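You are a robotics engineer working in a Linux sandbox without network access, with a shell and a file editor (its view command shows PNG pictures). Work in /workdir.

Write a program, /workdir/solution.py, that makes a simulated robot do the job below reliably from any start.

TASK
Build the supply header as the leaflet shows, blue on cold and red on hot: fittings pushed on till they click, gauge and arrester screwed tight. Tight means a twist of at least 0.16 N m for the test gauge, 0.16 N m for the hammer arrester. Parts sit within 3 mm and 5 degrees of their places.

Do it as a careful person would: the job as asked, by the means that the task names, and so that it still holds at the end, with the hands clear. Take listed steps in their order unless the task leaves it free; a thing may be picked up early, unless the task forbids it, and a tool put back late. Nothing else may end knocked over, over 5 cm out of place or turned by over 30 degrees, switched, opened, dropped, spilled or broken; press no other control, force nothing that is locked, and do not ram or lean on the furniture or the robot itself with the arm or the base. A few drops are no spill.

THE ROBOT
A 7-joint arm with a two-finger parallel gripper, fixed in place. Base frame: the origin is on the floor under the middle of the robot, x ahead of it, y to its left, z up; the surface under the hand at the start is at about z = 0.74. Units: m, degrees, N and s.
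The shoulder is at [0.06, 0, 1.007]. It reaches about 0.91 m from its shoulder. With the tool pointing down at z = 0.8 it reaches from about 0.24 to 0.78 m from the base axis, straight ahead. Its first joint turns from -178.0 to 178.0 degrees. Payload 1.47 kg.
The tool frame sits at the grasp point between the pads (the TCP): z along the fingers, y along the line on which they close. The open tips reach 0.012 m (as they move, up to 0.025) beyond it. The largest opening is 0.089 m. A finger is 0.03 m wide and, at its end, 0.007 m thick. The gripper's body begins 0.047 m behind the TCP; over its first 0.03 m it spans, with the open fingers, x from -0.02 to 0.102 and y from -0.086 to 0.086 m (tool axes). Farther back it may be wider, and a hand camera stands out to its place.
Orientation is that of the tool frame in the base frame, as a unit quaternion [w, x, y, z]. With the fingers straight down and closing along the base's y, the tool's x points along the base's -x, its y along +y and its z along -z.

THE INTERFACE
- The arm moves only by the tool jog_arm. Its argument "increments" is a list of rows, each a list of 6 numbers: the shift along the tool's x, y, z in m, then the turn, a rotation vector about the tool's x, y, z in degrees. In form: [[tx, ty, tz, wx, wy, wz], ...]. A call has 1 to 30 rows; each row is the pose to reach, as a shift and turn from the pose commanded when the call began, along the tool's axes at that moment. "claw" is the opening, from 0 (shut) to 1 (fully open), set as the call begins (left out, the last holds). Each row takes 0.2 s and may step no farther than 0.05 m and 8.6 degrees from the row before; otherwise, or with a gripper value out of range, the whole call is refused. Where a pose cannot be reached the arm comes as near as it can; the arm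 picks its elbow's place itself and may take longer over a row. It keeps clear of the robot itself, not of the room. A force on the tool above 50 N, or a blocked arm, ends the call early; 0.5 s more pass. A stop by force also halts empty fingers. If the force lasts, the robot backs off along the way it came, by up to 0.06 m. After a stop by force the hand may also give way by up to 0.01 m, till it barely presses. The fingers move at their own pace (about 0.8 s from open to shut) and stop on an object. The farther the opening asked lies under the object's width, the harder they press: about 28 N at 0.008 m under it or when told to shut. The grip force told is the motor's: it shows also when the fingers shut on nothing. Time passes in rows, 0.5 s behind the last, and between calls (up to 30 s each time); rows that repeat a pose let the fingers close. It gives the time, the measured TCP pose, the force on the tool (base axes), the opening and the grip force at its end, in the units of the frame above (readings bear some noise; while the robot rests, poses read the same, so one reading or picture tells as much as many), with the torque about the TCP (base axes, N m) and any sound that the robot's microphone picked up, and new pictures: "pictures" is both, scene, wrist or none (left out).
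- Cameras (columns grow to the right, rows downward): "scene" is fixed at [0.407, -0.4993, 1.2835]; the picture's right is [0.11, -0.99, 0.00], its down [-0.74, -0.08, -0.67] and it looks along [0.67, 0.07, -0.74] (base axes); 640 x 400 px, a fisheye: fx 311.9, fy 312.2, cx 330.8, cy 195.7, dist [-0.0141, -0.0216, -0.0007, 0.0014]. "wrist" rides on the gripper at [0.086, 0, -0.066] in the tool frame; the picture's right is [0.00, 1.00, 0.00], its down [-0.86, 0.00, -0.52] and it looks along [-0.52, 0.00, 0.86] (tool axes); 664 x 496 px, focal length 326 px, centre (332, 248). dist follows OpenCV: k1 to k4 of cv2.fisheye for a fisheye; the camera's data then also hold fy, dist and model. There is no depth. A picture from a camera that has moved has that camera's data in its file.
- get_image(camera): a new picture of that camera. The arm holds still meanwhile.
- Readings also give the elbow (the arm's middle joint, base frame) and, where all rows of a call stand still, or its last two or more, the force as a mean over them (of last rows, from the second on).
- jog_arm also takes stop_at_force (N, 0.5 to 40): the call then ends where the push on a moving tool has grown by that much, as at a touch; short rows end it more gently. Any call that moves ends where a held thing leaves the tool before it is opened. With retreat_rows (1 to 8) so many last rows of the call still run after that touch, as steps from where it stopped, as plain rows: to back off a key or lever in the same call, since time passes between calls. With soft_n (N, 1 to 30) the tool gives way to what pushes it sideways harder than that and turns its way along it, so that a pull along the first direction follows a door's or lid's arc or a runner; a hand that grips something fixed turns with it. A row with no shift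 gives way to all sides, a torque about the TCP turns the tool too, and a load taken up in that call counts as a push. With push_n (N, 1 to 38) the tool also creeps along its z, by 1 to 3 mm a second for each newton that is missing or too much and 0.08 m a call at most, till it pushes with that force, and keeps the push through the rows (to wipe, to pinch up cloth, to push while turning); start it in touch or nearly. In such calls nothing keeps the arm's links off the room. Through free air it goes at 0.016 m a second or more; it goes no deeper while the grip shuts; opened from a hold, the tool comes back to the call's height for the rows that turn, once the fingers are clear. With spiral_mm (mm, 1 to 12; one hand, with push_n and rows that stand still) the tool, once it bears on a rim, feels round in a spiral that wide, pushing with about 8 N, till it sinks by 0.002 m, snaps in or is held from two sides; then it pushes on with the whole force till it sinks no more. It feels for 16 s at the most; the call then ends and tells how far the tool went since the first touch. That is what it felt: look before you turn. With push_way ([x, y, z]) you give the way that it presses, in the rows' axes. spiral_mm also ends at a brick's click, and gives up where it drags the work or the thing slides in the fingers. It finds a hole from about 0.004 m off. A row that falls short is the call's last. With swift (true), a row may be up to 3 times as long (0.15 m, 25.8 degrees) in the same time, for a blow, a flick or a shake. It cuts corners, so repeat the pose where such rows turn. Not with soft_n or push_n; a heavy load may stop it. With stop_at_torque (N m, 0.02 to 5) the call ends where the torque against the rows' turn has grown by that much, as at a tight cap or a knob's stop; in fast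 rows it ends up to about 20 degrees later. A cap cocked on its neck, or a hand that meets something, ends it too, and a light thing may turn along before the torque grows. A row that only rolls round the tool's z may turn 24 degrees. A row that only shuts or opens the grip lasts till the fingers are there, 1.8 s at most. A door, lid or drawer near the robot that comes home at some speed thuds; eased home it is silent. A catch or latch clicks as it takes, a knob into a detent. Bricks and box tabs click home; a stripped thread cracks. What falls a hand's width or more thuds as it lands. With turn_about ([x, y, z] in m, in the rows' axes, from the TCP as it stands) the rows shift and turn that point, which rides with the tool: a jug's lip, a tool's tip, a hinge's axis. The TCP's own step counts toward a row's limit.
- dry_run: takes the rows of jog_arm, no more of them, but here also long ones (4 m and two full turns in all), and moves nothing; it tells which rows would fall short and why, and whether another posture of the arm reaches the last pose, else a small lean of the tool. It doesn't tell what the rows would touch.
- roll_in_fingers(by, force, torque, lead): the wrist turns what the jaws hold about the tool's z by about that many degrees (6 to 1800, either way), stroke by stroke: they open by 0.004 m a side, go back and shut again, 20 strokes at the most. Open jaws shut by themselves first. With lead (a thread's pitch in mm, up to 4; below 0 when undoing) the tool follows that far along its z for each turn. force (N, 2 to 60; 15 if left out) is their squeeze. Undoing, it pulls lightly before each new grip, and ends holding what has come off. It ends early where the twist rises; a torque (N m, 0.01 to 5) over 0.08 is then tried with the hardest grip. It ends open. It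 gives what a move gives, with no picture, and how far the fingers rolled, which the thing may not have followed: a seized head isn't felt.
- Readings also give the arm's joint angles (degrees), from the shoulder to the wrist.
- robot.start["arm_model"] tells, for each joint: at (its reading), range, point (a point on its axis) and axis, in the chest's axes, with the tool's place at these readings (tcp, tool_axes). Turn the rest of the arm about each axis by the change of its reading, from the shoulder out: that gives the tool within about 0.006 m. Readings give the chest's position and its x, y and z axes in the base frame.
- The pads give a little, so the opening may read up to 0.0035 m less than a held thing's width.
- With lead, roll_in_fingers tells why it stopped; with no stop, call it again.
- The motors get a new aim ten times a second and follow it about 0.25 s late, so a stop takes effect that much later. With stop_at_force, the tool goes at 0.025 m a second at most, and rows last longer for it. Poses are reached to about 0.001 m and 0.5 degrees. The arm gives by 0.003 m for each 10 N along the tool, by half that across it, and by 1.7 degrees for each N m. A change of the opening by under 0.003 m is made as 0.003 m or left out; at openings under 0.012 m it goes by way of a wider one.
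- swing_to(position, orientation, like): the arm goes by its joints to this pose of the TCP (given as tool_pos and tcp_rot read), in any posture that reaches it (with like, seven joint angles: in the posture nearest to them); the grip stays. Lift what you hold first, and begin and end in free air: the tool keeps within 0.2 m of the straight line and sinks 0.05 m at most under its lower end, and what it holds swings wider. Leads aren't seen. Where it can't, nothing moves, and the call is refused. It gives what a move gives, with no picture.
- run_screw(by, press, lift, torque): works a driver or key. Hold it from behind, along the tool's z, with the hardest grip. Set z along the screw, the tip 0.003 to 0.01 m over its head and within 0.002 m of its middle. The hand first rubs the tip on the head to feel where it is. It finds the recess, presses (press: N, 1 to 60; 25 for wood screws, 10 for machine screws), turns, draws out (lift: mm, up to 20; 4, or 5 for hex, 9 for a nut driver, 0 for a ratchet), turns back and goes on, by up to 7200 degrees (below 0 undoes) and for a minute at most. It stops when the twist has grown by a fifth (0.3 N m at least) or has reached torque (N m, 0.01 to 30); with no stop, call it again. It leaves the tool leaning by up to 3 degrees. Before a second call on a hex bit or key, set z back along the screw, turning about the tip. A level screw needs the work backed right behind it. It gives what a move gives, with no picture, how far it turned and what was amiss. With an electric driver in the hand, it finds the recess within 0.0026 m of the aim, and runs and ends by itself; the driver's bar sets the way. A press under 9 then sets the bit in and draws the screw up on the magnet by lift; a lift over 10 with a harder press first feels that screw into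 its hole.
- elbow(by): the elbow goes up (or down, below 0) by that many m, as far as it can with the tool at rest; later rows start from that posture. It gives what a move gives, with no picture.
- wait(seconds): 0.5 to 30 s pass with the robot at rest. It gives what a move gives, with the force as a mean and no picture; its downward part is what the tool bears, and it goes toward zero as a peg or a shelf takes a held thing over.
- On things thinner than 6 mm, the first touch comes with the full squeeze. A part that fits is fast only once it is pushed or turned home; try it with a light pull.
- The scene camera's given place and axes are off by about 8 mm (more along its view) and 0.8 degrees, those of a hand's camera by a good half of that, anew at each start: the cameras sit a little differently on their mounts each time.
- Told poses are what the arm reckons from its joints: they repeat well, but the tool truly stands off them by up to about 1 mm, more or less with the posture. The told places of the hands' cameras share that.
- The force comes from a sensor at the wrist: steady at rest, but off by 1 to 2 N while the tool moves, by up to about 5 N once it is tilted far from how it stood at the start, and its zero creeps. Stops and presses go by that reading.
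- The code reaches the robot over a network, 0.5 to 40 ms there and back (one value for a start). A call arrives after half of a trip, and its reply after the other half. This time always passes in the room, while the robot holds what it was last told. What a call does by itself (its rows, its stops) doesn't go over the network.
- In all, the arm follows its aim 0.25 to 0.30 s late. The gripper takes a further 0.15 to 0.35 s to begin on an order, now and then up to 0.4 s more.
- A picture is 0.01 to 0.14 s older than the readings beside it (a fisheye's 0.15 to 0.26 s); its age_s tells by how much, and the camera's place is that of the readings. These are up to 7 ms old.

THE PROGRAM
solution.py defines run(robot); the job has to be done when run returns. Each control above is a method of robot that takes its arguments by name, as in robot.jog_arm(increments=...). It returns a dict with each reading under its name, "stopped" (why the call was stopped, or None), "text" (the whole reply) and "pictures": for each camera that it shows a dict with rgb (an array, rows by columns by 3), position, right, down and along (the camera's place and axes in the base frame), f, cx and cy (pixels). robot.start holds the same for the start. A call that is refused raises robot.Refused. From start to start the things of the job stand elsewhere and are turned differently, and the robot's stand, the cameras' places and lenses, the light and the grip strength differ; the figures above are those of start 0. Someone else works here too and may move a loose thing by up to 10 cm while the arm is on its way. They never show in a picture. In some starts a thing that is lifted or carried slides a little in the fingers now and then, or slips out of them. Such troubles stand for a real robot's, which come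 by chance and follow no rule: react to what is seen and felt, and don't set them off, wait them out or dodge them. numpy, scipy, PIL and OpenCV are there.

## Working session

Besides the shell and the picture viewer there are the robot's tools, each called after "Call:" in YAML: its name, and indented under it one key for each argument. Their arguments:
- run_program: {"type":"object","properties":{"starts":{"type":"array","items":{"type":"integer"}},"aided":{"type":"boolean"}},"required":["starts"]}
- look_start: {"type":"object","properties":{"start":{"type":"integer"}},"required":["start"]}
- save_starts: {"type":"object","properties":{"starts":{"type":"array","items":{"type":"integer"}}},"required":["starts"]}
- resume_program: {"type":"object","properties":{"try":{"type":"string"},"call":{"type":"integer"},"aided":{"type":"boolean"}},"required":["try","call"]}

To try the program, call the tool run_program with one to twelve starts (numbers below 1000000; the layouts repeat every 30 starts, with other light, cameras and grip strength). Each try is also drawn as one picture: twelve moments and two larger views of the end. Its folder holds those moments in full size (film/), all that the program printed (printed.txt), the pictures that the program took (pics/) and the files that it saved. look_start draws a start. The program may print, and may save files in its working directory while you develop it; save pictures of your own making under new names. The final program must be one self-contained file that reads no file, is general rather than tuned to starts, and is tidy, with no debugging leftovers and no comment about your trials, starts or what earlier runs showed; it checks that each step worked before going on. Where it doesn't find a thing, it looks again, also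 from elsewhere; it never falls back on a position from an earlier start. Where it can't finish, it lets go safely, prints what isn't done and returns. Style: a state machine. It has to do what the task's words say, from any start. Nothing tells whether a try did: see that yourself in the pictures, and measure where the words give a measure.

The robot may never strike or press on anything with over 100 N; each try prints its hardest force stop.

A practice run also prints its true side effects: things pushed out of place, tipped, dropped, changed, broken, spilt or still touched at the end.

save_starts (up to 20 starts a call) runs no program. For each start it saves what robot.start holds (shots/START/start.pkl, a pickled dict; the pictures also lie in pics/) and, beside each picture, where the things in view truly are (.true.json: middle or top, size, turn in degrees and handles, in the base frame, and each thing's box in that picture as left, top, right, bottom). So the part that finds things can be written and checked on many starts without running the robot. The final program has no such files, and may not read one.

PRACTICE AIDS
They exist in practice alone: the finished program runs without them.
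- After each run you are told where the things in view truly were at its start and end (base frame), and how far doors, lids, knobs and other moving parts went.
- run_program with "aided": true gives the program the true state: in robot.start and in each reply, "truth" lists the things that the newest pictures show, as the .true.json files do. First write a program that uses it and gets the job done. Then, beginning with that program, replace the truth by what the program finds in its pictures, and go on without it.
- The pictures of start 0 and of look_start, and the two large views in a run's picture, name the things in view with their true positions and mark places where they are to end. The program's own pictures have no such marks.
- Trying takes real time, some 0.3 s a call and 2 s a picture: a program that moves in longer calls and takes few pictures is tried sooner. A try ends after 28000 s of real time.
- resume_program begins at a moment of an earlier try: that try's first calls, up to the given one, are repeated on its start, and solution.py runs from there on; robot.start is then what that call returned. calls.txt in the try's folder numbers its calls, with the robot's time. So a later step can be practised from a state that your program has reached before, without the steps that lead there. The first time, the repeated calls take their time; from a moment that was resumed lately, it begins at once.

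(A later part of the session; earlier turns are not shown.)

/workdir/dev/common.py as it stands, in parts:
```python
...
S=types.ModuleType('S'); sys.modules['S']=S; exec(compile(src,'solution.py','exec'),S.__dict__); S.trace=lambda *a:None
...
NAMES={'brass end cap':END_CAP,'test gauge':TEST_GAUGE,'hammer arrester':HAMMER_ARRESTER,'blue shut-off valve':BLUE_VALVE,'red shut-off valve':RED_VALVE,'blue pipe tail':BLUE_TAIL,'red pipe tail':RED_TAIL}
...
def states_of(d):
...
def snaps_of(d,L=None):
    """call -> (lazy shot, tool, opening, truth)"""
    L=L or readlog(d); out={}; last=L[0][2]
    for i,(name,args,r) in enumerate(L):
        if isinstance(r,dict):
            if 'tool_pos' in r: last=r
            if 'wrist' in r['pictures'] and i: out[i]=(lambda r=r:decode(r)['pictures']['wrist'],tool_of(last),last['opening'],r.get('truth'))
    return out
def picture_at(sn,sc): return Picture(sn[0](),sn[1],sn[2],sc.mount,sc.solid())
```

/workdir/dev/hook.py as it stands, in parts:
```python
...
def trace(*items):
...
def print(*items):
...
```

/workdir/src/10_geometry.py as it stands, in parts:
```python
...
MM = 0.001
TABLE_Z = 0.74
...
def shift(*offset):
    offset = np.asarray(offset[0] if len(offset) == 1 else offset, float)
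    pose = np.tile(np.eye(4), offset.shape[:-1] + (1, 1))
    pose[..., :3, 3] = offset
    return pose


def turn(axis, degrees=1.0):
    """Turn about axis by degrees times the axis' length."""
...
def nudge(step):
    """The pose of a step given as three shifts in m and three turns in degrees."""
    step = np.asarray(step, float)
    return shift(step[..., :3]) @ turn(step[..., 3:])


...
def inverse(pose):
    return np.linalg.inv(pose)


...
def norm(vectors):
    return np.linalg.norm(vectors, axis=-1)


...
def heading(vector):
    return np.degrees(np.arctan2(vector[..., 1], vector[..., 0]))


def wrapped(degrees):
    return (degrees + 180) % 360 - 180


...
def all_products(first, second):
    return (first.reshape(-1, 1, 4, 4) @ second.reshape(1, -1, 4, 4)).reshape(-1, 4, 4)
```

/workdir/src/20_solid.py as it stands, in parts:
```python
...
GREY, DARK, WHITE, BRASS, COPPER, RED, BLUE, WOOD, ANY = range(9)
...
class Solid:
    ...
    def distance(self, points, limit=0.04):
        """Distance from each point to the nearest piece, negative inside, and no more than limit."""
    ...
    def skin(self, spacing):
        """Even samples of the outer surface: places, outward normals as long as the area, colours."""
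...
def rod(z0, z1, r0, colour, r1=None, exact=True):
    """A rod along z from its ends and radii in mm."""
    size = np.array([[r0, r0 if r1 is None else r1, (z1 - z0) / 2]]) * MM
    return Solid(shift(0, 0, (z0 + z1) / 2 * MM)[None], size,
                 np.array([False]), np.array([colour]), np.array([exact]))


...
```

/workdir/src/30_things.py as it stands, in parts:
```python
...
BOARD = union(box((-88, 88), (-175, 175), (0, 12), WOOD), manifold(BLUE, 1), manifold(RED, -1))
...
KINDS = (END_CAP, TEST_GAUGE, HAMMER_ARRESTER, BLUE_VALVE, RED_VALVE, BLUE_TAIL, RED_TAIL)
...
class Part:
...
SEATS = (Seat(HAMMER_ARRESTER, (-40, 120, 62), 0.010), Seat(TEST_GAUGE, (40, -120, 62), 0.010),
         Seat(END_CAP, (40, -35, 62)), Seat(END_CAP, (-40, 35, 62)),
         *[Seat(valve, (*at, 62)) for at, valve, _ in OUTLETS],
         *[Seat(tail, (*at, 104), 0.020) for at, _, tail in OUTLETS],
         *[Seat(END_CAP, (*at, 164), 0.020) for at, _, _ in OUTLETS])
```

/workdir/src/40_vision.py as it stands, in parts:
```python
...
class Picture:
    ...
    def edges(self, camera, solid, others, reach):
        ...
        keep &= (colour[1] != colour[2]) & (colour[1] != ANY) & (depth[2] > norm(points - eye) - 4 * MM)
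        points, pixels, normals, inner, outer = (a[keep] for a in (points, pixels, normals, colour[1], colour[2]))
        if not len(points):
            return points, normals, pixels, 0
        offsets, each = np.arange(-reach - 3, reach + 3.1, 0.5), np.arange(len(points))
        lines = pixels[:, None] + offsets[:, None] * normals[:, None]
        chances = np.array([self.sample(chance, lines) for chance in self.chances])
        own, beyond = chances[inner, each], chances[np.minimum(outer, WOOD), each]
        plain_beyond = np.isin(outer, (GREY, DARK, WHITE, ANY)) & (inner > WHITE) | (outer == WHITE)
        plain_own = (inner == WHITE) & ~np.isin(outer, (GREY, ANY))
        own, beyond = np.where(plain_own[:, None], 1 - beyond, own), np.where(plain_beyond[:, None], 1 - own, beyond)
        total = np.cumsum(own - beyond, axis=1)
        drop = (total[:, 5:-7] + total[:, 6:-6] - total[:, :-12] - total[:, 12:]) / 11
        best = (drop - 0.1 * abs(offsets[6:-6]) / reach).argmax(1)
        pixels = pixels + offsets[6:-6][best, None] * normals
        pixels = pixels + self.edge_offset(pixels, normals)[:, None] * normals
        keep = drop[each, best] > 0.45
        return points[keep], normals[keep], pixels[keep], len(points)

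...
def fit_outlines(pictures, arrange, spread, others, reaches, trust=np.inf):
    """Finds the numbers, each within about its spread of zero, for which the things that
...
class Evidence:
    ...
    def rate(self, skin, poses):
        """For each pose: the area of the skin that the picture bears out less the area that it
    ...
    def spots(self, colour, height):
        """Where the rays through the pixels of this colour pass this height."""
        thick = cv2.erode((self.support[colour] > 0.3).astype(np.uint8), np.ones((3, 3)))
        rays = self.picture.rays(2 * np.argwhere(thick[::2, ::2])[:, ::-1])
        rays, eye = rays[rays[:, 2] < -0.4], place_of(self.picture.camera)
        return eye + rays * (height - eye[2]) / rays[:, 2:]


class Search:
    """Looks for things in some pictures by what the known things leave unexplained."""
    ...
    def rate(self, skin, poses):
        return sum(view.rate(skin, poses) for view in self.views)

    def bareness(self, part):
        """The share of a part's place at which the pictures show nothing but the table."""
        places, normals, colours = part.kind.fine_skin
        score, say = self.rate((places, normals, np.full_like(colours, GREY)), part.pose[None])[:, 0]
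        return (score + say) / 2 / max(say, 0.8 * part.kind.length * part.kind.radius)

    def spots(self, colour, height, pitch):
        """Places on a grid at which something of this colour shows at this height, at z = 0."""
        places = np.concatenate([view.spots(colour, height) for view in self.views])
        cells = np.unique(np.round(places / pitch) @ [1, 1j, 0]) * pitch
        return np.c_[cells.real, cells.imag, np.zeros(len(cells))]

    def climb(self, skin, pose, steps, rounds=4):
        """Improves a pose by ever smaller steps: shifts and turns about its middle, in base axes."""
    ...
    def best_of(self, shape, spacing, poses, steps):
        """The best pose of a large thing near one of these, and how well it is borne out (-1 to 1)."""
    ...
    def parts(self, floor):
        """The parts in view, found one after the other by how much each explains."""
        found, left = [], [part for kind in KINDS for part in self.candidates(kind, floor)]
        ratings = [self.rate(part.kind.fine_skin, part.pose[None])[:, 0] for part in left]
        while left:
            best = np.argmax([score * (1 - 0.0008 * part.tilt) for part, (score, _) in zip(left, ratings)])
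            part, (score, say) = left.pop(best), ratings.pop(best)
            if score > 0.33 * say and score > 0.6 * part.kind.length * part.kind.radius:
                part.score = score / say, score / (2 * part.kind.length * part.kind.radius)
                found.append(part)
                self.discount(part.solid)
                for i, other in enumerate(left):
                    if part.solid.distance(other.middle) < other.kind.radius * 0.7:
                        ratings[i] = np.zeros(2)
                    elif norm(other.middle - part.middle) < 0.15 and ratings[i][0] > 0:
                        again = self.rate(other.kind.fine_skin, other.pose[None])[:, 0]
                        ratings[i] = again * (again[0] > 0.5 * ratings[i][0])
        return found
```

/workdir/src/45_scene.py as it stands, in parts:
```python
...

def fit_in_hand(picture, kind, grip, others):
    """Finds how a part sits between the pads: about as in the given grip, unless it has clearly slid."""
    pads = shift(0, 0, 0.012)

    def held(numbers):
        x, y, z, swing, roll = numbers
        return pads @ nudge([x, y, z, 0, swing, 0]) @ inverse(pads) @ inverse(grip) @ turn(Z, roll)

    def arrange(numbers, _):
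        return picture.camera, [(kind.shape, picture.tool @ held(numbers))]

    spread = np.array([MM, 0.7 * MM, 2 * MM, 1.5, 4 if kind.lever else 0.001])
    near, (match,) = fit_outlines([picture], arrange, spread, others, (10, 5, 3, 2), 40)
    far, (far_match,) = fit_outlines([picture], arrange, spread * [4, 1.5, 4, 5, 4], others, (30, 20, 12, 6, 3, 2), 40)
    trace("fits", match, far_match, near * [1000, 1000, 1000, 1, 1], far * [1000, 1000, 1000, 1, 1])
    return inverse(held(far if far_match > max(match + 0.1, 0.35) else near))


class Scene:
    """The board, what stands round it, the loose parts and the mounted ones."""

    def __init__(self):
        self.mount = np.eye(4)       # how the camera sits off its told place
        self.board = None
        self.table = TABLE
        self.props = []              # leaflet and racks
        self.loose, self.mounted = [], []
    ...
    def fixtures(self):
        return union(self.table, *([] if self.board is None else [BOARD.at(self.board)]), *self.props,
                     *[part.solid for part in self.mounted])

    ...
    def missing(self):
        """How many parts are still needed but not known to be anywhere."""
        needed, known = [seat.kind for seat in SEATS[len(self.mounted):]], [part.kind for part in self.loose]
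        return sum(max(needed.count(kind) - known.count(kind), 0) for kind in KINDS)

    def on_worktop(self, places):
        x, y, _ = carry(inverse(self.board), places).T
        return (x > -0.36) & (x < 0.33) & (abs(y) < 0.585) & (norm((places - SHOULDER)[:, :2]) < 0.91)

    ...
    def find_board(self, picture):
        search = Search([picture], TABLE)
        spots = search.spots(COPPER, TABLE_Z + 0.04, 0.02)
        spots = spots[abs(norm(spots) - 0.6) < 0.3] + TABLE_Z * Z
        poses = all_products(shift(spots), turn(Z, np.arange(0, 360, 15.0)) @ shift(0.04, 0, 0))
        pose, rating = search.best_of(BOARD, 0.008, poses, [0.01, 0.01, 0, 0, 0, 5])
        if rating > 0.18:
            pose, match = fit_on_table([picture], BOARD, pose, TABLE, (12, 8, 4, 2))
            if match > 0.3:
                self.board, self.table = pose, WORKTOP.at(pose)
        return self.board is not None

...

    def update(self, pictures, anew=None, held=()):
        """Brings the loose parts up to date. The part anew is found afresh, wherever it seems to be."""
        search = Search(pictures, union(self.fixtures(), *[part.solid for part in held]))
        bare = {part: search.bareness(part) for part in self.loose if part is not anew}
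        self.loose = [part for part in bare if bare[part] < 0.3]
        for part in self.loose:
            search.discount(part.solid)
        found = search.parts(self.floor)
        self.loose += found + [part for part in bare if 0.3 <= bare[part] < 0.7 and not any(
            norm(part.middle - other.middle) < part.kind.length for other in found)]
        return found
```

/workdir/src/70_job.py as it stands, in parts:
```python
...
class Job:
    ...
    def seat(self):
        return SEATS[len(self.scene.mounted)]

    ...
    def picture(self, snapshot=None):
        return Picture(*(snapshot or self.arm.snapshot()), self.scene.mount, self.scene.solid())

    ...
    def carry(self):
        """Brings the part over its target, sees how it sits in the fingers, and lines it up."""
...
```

View /workdir/tmp/a.png

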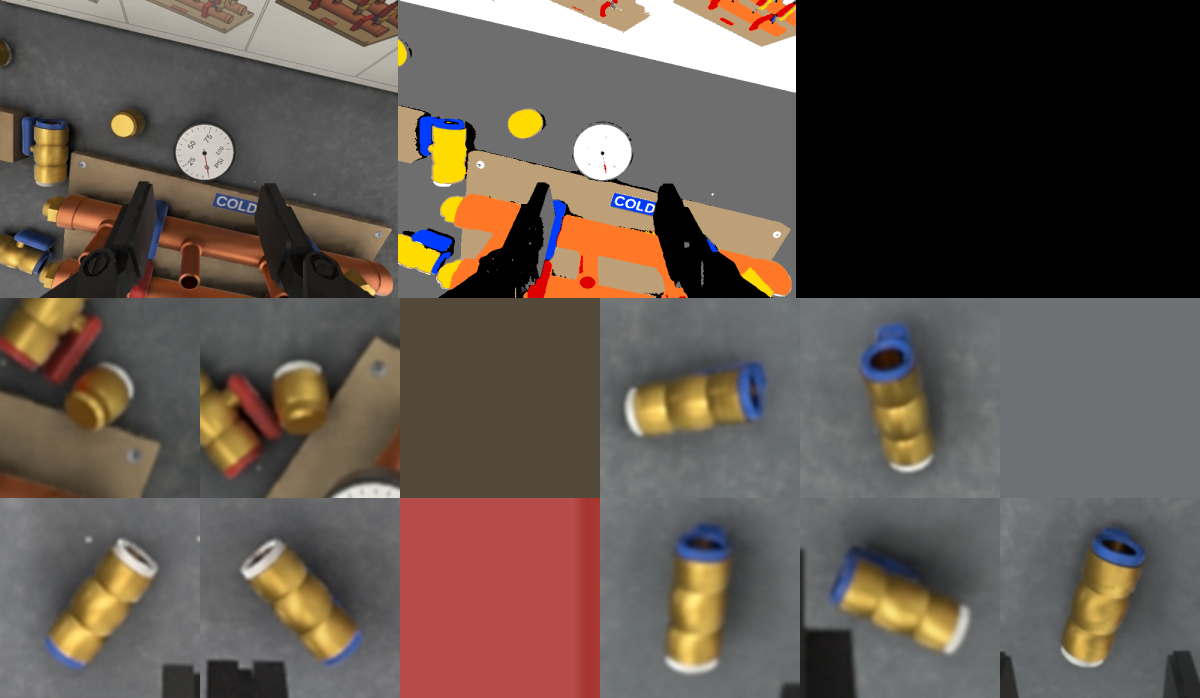

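```bash
cd /workdir; cp -r src tmp/src_ctx4a; python - <<'E'
def sub(f,a,b,n=1):
    s=open(f).read(); assert s.count(a)>=1,(f,a); open(f,'w').write(s.replace(a,b) if n==0 else s.replace(a,b,n))
f='src/40_vision.py'
sub(f,"""        plain_beyond = np.isin(outer, (GREY, DARK, WHITE, ANY)) & (inner > WHITE) | (outer == WHITE)
        plain_own = (inner == WHITE) & ~np.isin(outer, (GREY, ANY))
""","""        plain_beyond = np.isin(outer, (GREY, DARK, WHITE, ANY)) & (inner > WHITE) | (inner == WHITE) & (outer == DARK)
        plain_own = (inner == WHITE) & (outer > WHITE) & (outer < ANY) | (inner == DARK) & (outer == WHITE)
""")
sub(f,"                part.score = score / say, score / (2 * part.kind.length * part.kind.radius)\n","")
s=open(f).read().rstrip('\n')
s+='''

    def blobs(self, colour, has_room):
        """The places in space at which the pictures agree best on something of this colour."""
        heights = TABLE_Z + np.arange(0.01, 0.12, 0.008)
        places = np.concatenate([self.spots(colour, height, 0.006) + height * Z for height in heights])
        places = places[has_room(places)]
        score = self.rate(rod(-7, 7, 7, colour).skin(0.007), shift(places))[0] * (1 + TABLE_Z - places[:, 2])
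        for _ in range(3):
            if score.max(initial=0) > 50 * MM * MM:
                place = places[score.argmax()]
                score[norm(places - place) < 0.03] = 0
                yield place

    def stray(self, kind, has_room):
        """A part of this kind in whatever pose the pictures bear out best, if they bear out any."""
        ways = turn(Z, 137.5 * np.arange(120)) @ turn(X, np.degrees(np.arccos(np.linspace(0.99, -0.99, 120))))
        ways = all_products(ways, turn(Z, np.arange(0, 360, 45 if kind.lever else 360)))
        ways = all_products(ways, shift(np.outer([-0.2, -0.5, -0.8], kind.length * Z)))
        poses = []
        for place in [place for colour in {kind.colour, BRASS} for place in self.blobs(colour, has_room)]:
            seeds = shift(place) @ ways
            for pose in seeds[np.argsort(-self.rate(kind.skin, seeds)[0])[:6]]:
                for size in (1, 0.7, 0.5, 0.3):
                    for steps in np.kron(np.diag([0.004, 12]), np.ones(3)):
                        pose = self.climb(kind.skin if size > 0.6 else kind.fine_skin, pose, size * steps, 1)
                if carry(pose, kind.skin[0])[:, 2].min() > TABLE_Z - 0.005:
                    poses.append(pose)
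        if poses:
            score, say = self.rate(kind.fine_skin, np.array(poses))
            best = score.argmax()
            trace("stray", kind.name, score[best] / max(say[best], 1e-9), score[best] / (kind.length * kind.radius))
            if score[best] > max(0.4 * say[best], 0.5 * kind.length * kind.radius):
                return Part(kind, poses[best])
        return None


'''
open(f,'w').write(s)

f='src/45_scene.py'
s=open(f).read()
a=s.index('def fit_in_hand'); b=s.index('class Scene')
s=s[:a]+'''def fit_freely(pictures, part, others):
    """Fits a part's outline in views from several sides. If it is then about upright or level,
    or about on the table, it is taken to be exactly so."""
    kind, middle = part.kind, shift(part.middle)

    def moved(numbers):
        return middle @ nudge(numbers) @ inverse(middle) @ part.pose

    numbers, (match,) = fit_outlines(pictures, lambda numbers, i: (pictures[i].camera, [(kind.shape, moved(numbers))]),
                          [0.004] * 3 + [10] * 3, others, (5, 3, 2, 2))
    fitted = Part(kind, moved(numbers))
    trace("free", match, numbers, fitted.middle, fitted.tilt)
    square = 90 * round(fitted.tilt / 90)
    facing = turn(Z, heading(fitted.pose[:3, 2]) + 90)
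    roll = heading((inverse(facing @ turn(X, fitted.tilt)) @ fitted.pose)[:3, 0]) if kind.lever else 0
    pose = (shift(fitted.middle) @ facing @ turn(X, square if abs(fitted.tilt - square) < 7 else fitted.tilt)
            @ turn(Z, roll) @ shift(0, 0, -kind.length / 2))
    over_table = carry(pose, kind.finest_skin[0])[:, 2].min() - TABLE_Z
    return Part(kind, shift(0, 0, -over_table if over_table < 0.003 else 0) @ pose)


def fit_in_hand(picture, kind, grip, others):
    """Finds how a part sits between the pads, near the given grip."""
    pads = shift(0, 0, 0.012)

    def held(numbers):
        x, y, z, swing, roll = numbers
        return pads @ nudge([x, y, z, 0, swing, 0]) @ inverse(pads) @ inverse(grip) @ turn(Z, roll)

    numbers, (match,) = fit_outlines([picture], lambda numbers, _: (picture.camera, [(kind.shape, picture.tool @ held(numbers))]),
                          [MM, 0.7 * MM, 2 * MM, 1.5, 4 if kind.lever else 0.001], others, (12, 8, 5, 3, 2), 40)
    trace("fits", match, numbers * [1000, 1000, 1000, 1, 1])
    return inverse(held(numbers))


'''+s[b:]
a=s.index('    def update(self')
s=s[:a]+'''    def find_parts(self, pictures):
        """Finds the loose parts that rest in the usual ways."""
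        self.loose = Search(pictures, self.fixtures()).parts(self.floor)

    def find_stray(self, pictures, kind, near=None):
        """Looks for one more part of this kind, in any pose."""
        solid = self.solid()

        def has_room(places):
            return self.on_worktop(places) & (solid.distance(places) > 0.003) & (near is None or norm(places - near) < 0.1)

        part = Search(pictures, solid).stray(kind, has_room)
        return part and fit_freely(pictures, part, solid)

    def forget(self, search):
        """Drops the loose parts in whose places the pictures show the bare table."""
        self.loose = [part for part in self.loose if search.bareness(part) < 0.5]


'''
s=s.replace('''        """How many parts are still needed but not known to be anywhere."""
        needed, known = [seat.kind for seat in SEATS[len(self.mounted):]], [part.kind for part in self.loose]
        return sum(max(needed.count(kind) - known.count(kind), 0) for kind in KINDS)
''','''        """The kinds of the parts that are still needed but not known to be anywhere."""
        needed, known = [seat.kind for seat in SEATS[len(self.mounted):]], [part.kind for part in self.loose]
        return [kind for kind in KINDS for _ in range(needed.count(kind) - known.count(kind))]
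''')
s=s.replace('''        pose, rating = search.best_of(BOARD, 0.008, poses, [0.01, 0.01, 0, 0, 0, 5])
''','''        pose, _ = search.best_of(BOARD, 0.008, poses, [0.01, 0.01, 0, 0, 0, 5])
        pose, rating = search.best_of(BOARD, 0.008, pose @ turn(Z, [0, 180]), [0.004, 0.004, 0, 0, 0, 2])
''')
open(f,'w').write(s)
E
cat > dev/t11.py <<'E'
# general search on the pictures after drops
from common import *
S.trace=lambda *a:print('    ',*[np.round(v,3) if not isinstance(v,str) else v for v in a])
for r,a in [x.split(':') for x in sys.argv[1:]]:
    d=glob.glob(f'/workdir/runs/{r}')[0]; SN=snaps_of(d); ST=states_of(d); ids=[i for i in SN if i>int(a)][:2]; sc=ST[ids[0]].scene; k=ST[ids[0]].move.part.kind
    P=[picture_at(SN[i],sc) for i in ids]; t0=time.time(); part=sc.find_stray(P,k)
    if not part: print(r,a,'NONE'); continue
    c=carry(part.pose,np.array([[k.lever/2,0,k.length/2]]))[0]
    t=min((t for i in ids for t in SN[i][3] if NAMES.get(t['name']) is k),key=lambda t:norm(c-t['centre']))
    print(r,a,k.name,'%.1fs'%(time.time()-t0),'err',((t['centre']-c)*1000).round(1),'tilt',t['tilt'],round(part.tilt,1),'yaw',t['yaw'],round(wrapped(heading(part.pose[:3,2])+90)),'lever up %.2f'%part.pose[2,0],flush=True)
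E
cd dev; export OMP_NUM_THREADS=1 OPENBLAS_NUM_THREADS=1; (python t11.py 019_start0:163 019_start0:1053 019_start0:1103 019_start10:355 019_start10:403 019_start10:832 019_start10:999 > ../tmp/o1.txt 2>&1 & python t11.py 019_start26:923 019_start2:672 019_start2:997 019_start28:85 019_start28:291 019_start28:899 019_start28:1125 > ../tmp/o2.txt 2>&1; wait); cat ../tmp/o1.txt ../tmp/o2.txt | sed 's/  */ /g'
```

```text
 stray end cap 0.873 2.217
 free 0.98 [ 0.001 -0.001 0.002 -7.157 -8.881 0.809] [ 0.71 -0.241 0.757] 43.997
019_start0 163 end cap 1.0s err [ 1.1 -0.5 0.3] tilt 57 44.0 yaw 41.0 -133 lever up 0.00
 stray blue valve 0.813 3.539
 free 0.753 [ 0. -0. -0.001 -0.304 7.637 0.439] [ 0.419 -0.327 0.752] 90.388
019_start0 1053 blue valve 1.2s err [-0.2 0.2 -1.5] tilt 90 90.0 yaw 151.0 151 lever up -0.02
 stray blue valve 0.696 2.808
 free 0.921 [ 0. -0.001 -0.001 4.902 1.164 2.333] [0.418 0.378 0.766] 56.448
019_start0 1103 blue valve 1.1s err [-0.3 -0.1 0.4] tilt 59 56.4 yaw 105.0 106 lever up -0.83
 stray blue valve 0.524 2.186
 free 0.85 [ 0.001 0.002 -0. 6.8 -4.273 1.966] [0.32 0.356 0.765] 88.978
019_start10 355 blue valve 0.8s err [-0.2 1.2 -0. ] tilt 90 90.0 yaw -33.0 -33 lever up -1.00
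 stray blue valve 0.878 3.837
 free 0.785 [-0. -0. 0. 1.265 8.42 0.704] [0.56 0.311 0.751] 89.13
019_start10 403 blue valve 0.9s err [-0.4 0.6 -1.3] tilt 90 90.0 yaw -10.0 -10 lever up -0.05
 stray blue valve 0.871 3.841
 free 0.785 [-0. 0. 0.002 -4.897 10.465 -2.182] [ 0.571 -0.264 0.752] 87.688
019_start10 832 blue valve 0.9s err [ 0.7 -0.2 -0.6] tilt 90 90.0 yaw -151.0 -151 lever up -0.16
 stray blue valve 0.895 3.941
 free 0.814 [-0. -0.001 0.001 5.578 2.04 -0.413] [ 0.663 -0.391 0.752] 89.76
019_start10 999 blue valve 0.8s err [ 0.1 1. -0.5] tilt 90 90.0 yaw -77.0 -77 lever up -0.17
 stray blue valve 0.714 3.02
 free 0.886 [ 0. 0. 0.001 -0.743 0.18 -0.833] [0.459 0.251 0.765] 88.038
019_start26 923 blue valve 0.8s err [-0.3 -0.8 -0.1] tilt 90 90.0 yaw 146.0 146 lever up -1.00
 stray blue valve 0.881 2.721
 free 0.852 [ 0. 0. 0.001 2.06 -1.267 0.559] [0.338 0.095 0.753] 87.918
019_start2 672 blue valve 1.1s err [-0.4 -0.8 -0.6] tilt 90 90.0 yaw 120.0 120 lever up -0.15
 stray blue valve 0.86 3.702
 free 0.748 [-0. -0.001 0.001 -9.388 -5.063 -0.613] [0.523 0.221 0.752] 88.523
019_start2 997 blue valve 1.1s err [ 0.2 -0.4 -0.6] tilt 90 90.0 yaw -50.0 -50 lever up -0.15
 stray hammer arrester 0.927 2.57
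 free 0.956 [ 0. -0. 0.001 -0.28 0.05 0.589] [ 0.764 -0.038 0.754] 90.849
019_start28 85 hammer arrester 1.5s err [-0.1 0.1 -0.6] tilt 90 90.0 yaw -8.0 -8 lever up 0.00
 stray blue valve 0.886 3.917
 free 0.756 [ 0. -0. 0.002 -2.3 1.284 1.066] [ 0.537 -0.103 0.751] 88.941
019_start28 291 blue valve 1.2s err [-0.4 0.4 -1.1] tilt 90 90.0 yaw 69.0 69 lever up -0.09
 stray blue valve 0.889 3.957
 free 0.67 [-0. 0. 0.001 -1.479 -5.808 1.391] [0.553 0.453 0.751] 86.362
019_start28 899 blue valve 1.1s err [ 0.2 0.7 -1.3] tilt 90 90.0 yaw -32.0 -32 lever up -0.05
 stray blue valve 0.029 0.05
019_start28 1125 NONE
```

```bash
cd /workdir; ls; ls src dev; wc -l src/*; cat build.sh; cat dev/hook.py
```

```text
__pycache__
ba.py
build.sh
cal0.npy
cal0b.npy
dev
dump.py
dump2.py
kin.py
lib0.py
lib1.py
montage.py
ortho.py
pics
prof.py
runs
shots
show.py
solution.py
src
start0
tmp
dev:
calls.py
common.py
drops.py
gather.py
hook.py
shapefit.py
slides.py
t1.py
t10.py
t11.py
t2.py
t3.py
t4.py
t5.py
t6.py
t7.py
t8.py
t9.py
v1.py
v2.py
x_survey.py

src:
10_geometry.py
20_solid.py
30_things.py
40_vision.py
45_scene.py
50_kinematics.py
55_plan.py
60_arm.py
70_job.py
   83 src/10_geometry.py
  150 src/20_solid.py
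  147 src/30_things.py
  313 src/40_vision.py
  165 src/45_scene.py
  120 src/50_kinematics.py
  266 src/55_plan.py
  112 src/60_arm.py
  379 src/70_job.py
 1735 total
#!/bin/bash
# build.sh [dev [extra files]] : concatenates src into solution.py
cd /workdir
if [ "$1" = dev ]; then shift; cat src/*.py "$@" dev/hook.py > solution.py; else cat src/*.py > solution.py; fi
python -m py_compile solution.py && wc -l solution.py


# ---- dev hook (not in the final program)
import pickle as _pickle, time as _time


class _Logged:
    def __init__(self, robot):
        self._robot, self._file, self.Refused, self.start = robot, open("log.pkl", "wb"), robot.Refused, robot.start
        self.count = 0
        self._save("start", {}, robot.start)

    def _save(self, name, args, reply):
        if isinstance(reply, dict):
            reply = dict(reply)
            reply["pictures"] = {k: {**v, "rgb": cv2.imencode(".png", np.asarray(v["rgb"]), [cv2.IMWRITE_PNG_COMPRESSION, 1])[1]}
                                 for k, v in (reply.get("pictures") or {}).items()}
        _pickle.dump((name, args, reply), self._file)
        self._file.flush()

    def __getattr__(self, name):
        def call(**args):
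            self.count += 1
            if name == "get_image" and _jobs:
                _Pickler(_states).dump((self.count, {k: v for k, v in vars(_jobs[0]).items() if k not in ("robot", "arm")}))
                _states.flush()
            try:
                reply = getattr(self._robot, name)(**args)
            except self.Refused as error:
                self._save(name, args, str(error))
                raise
            self._save(name, args, reply)
            return reply
        return call


class _Pickler(_pickle.Pickler):
    def persistent_id(self, thing):
        return thing.name if isinstance(thing, Kind) else None


import sys as _sys, types as _types
_module = _sys.modules["S"] = _types.ModuleType("S")
for _class in (Scene, Solid, Part, Move, Grips, Seat):
    _class.__module__ = "S"
    setattr(_module, _class.__name__, _class)
_jobs, _states, _init = [], open("states.pkl", "wb"), Job.__init__
Job.__init__ = lambda self, robot: (_jobs.append(self), _init(self, robot))[1]
_run = run
_robot = None
_trace = open("trace.txt", "w")


def trace(*items):
    def show(v):
        if isinstance(v, np.ndarray) and v.shape == (6,):
            return str((v * [1000, 1000, 1000, 1, 1, 1]).round(1).tolist())
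        if isinstance(v, np.ndarray):
            return str((v * (1000 if abs(v).max() < 0.05 else 1)).round(1).tolist())
        if isinstance(v, float):
            return f"{v * 1000:.1f}mm" if abs(v) < 0.1 else f"{v:.2f}"
        return str(v)
    _trace.write(f"[{_robot.count}] " + " ".join(map(show, items)) + "\n")
    _trace.flush()


_print = print


def print(*items):
    if isinstance(items[0], ValueError):
        import traceback
        trace(traceback.format_exc())
    trace("##", *items)
    if not str(items[0])[0].isdigit():
        _print(*items)


def run(robot):
    global _robot
    _robot = _Logged(robot)
    _run(_robot)
```

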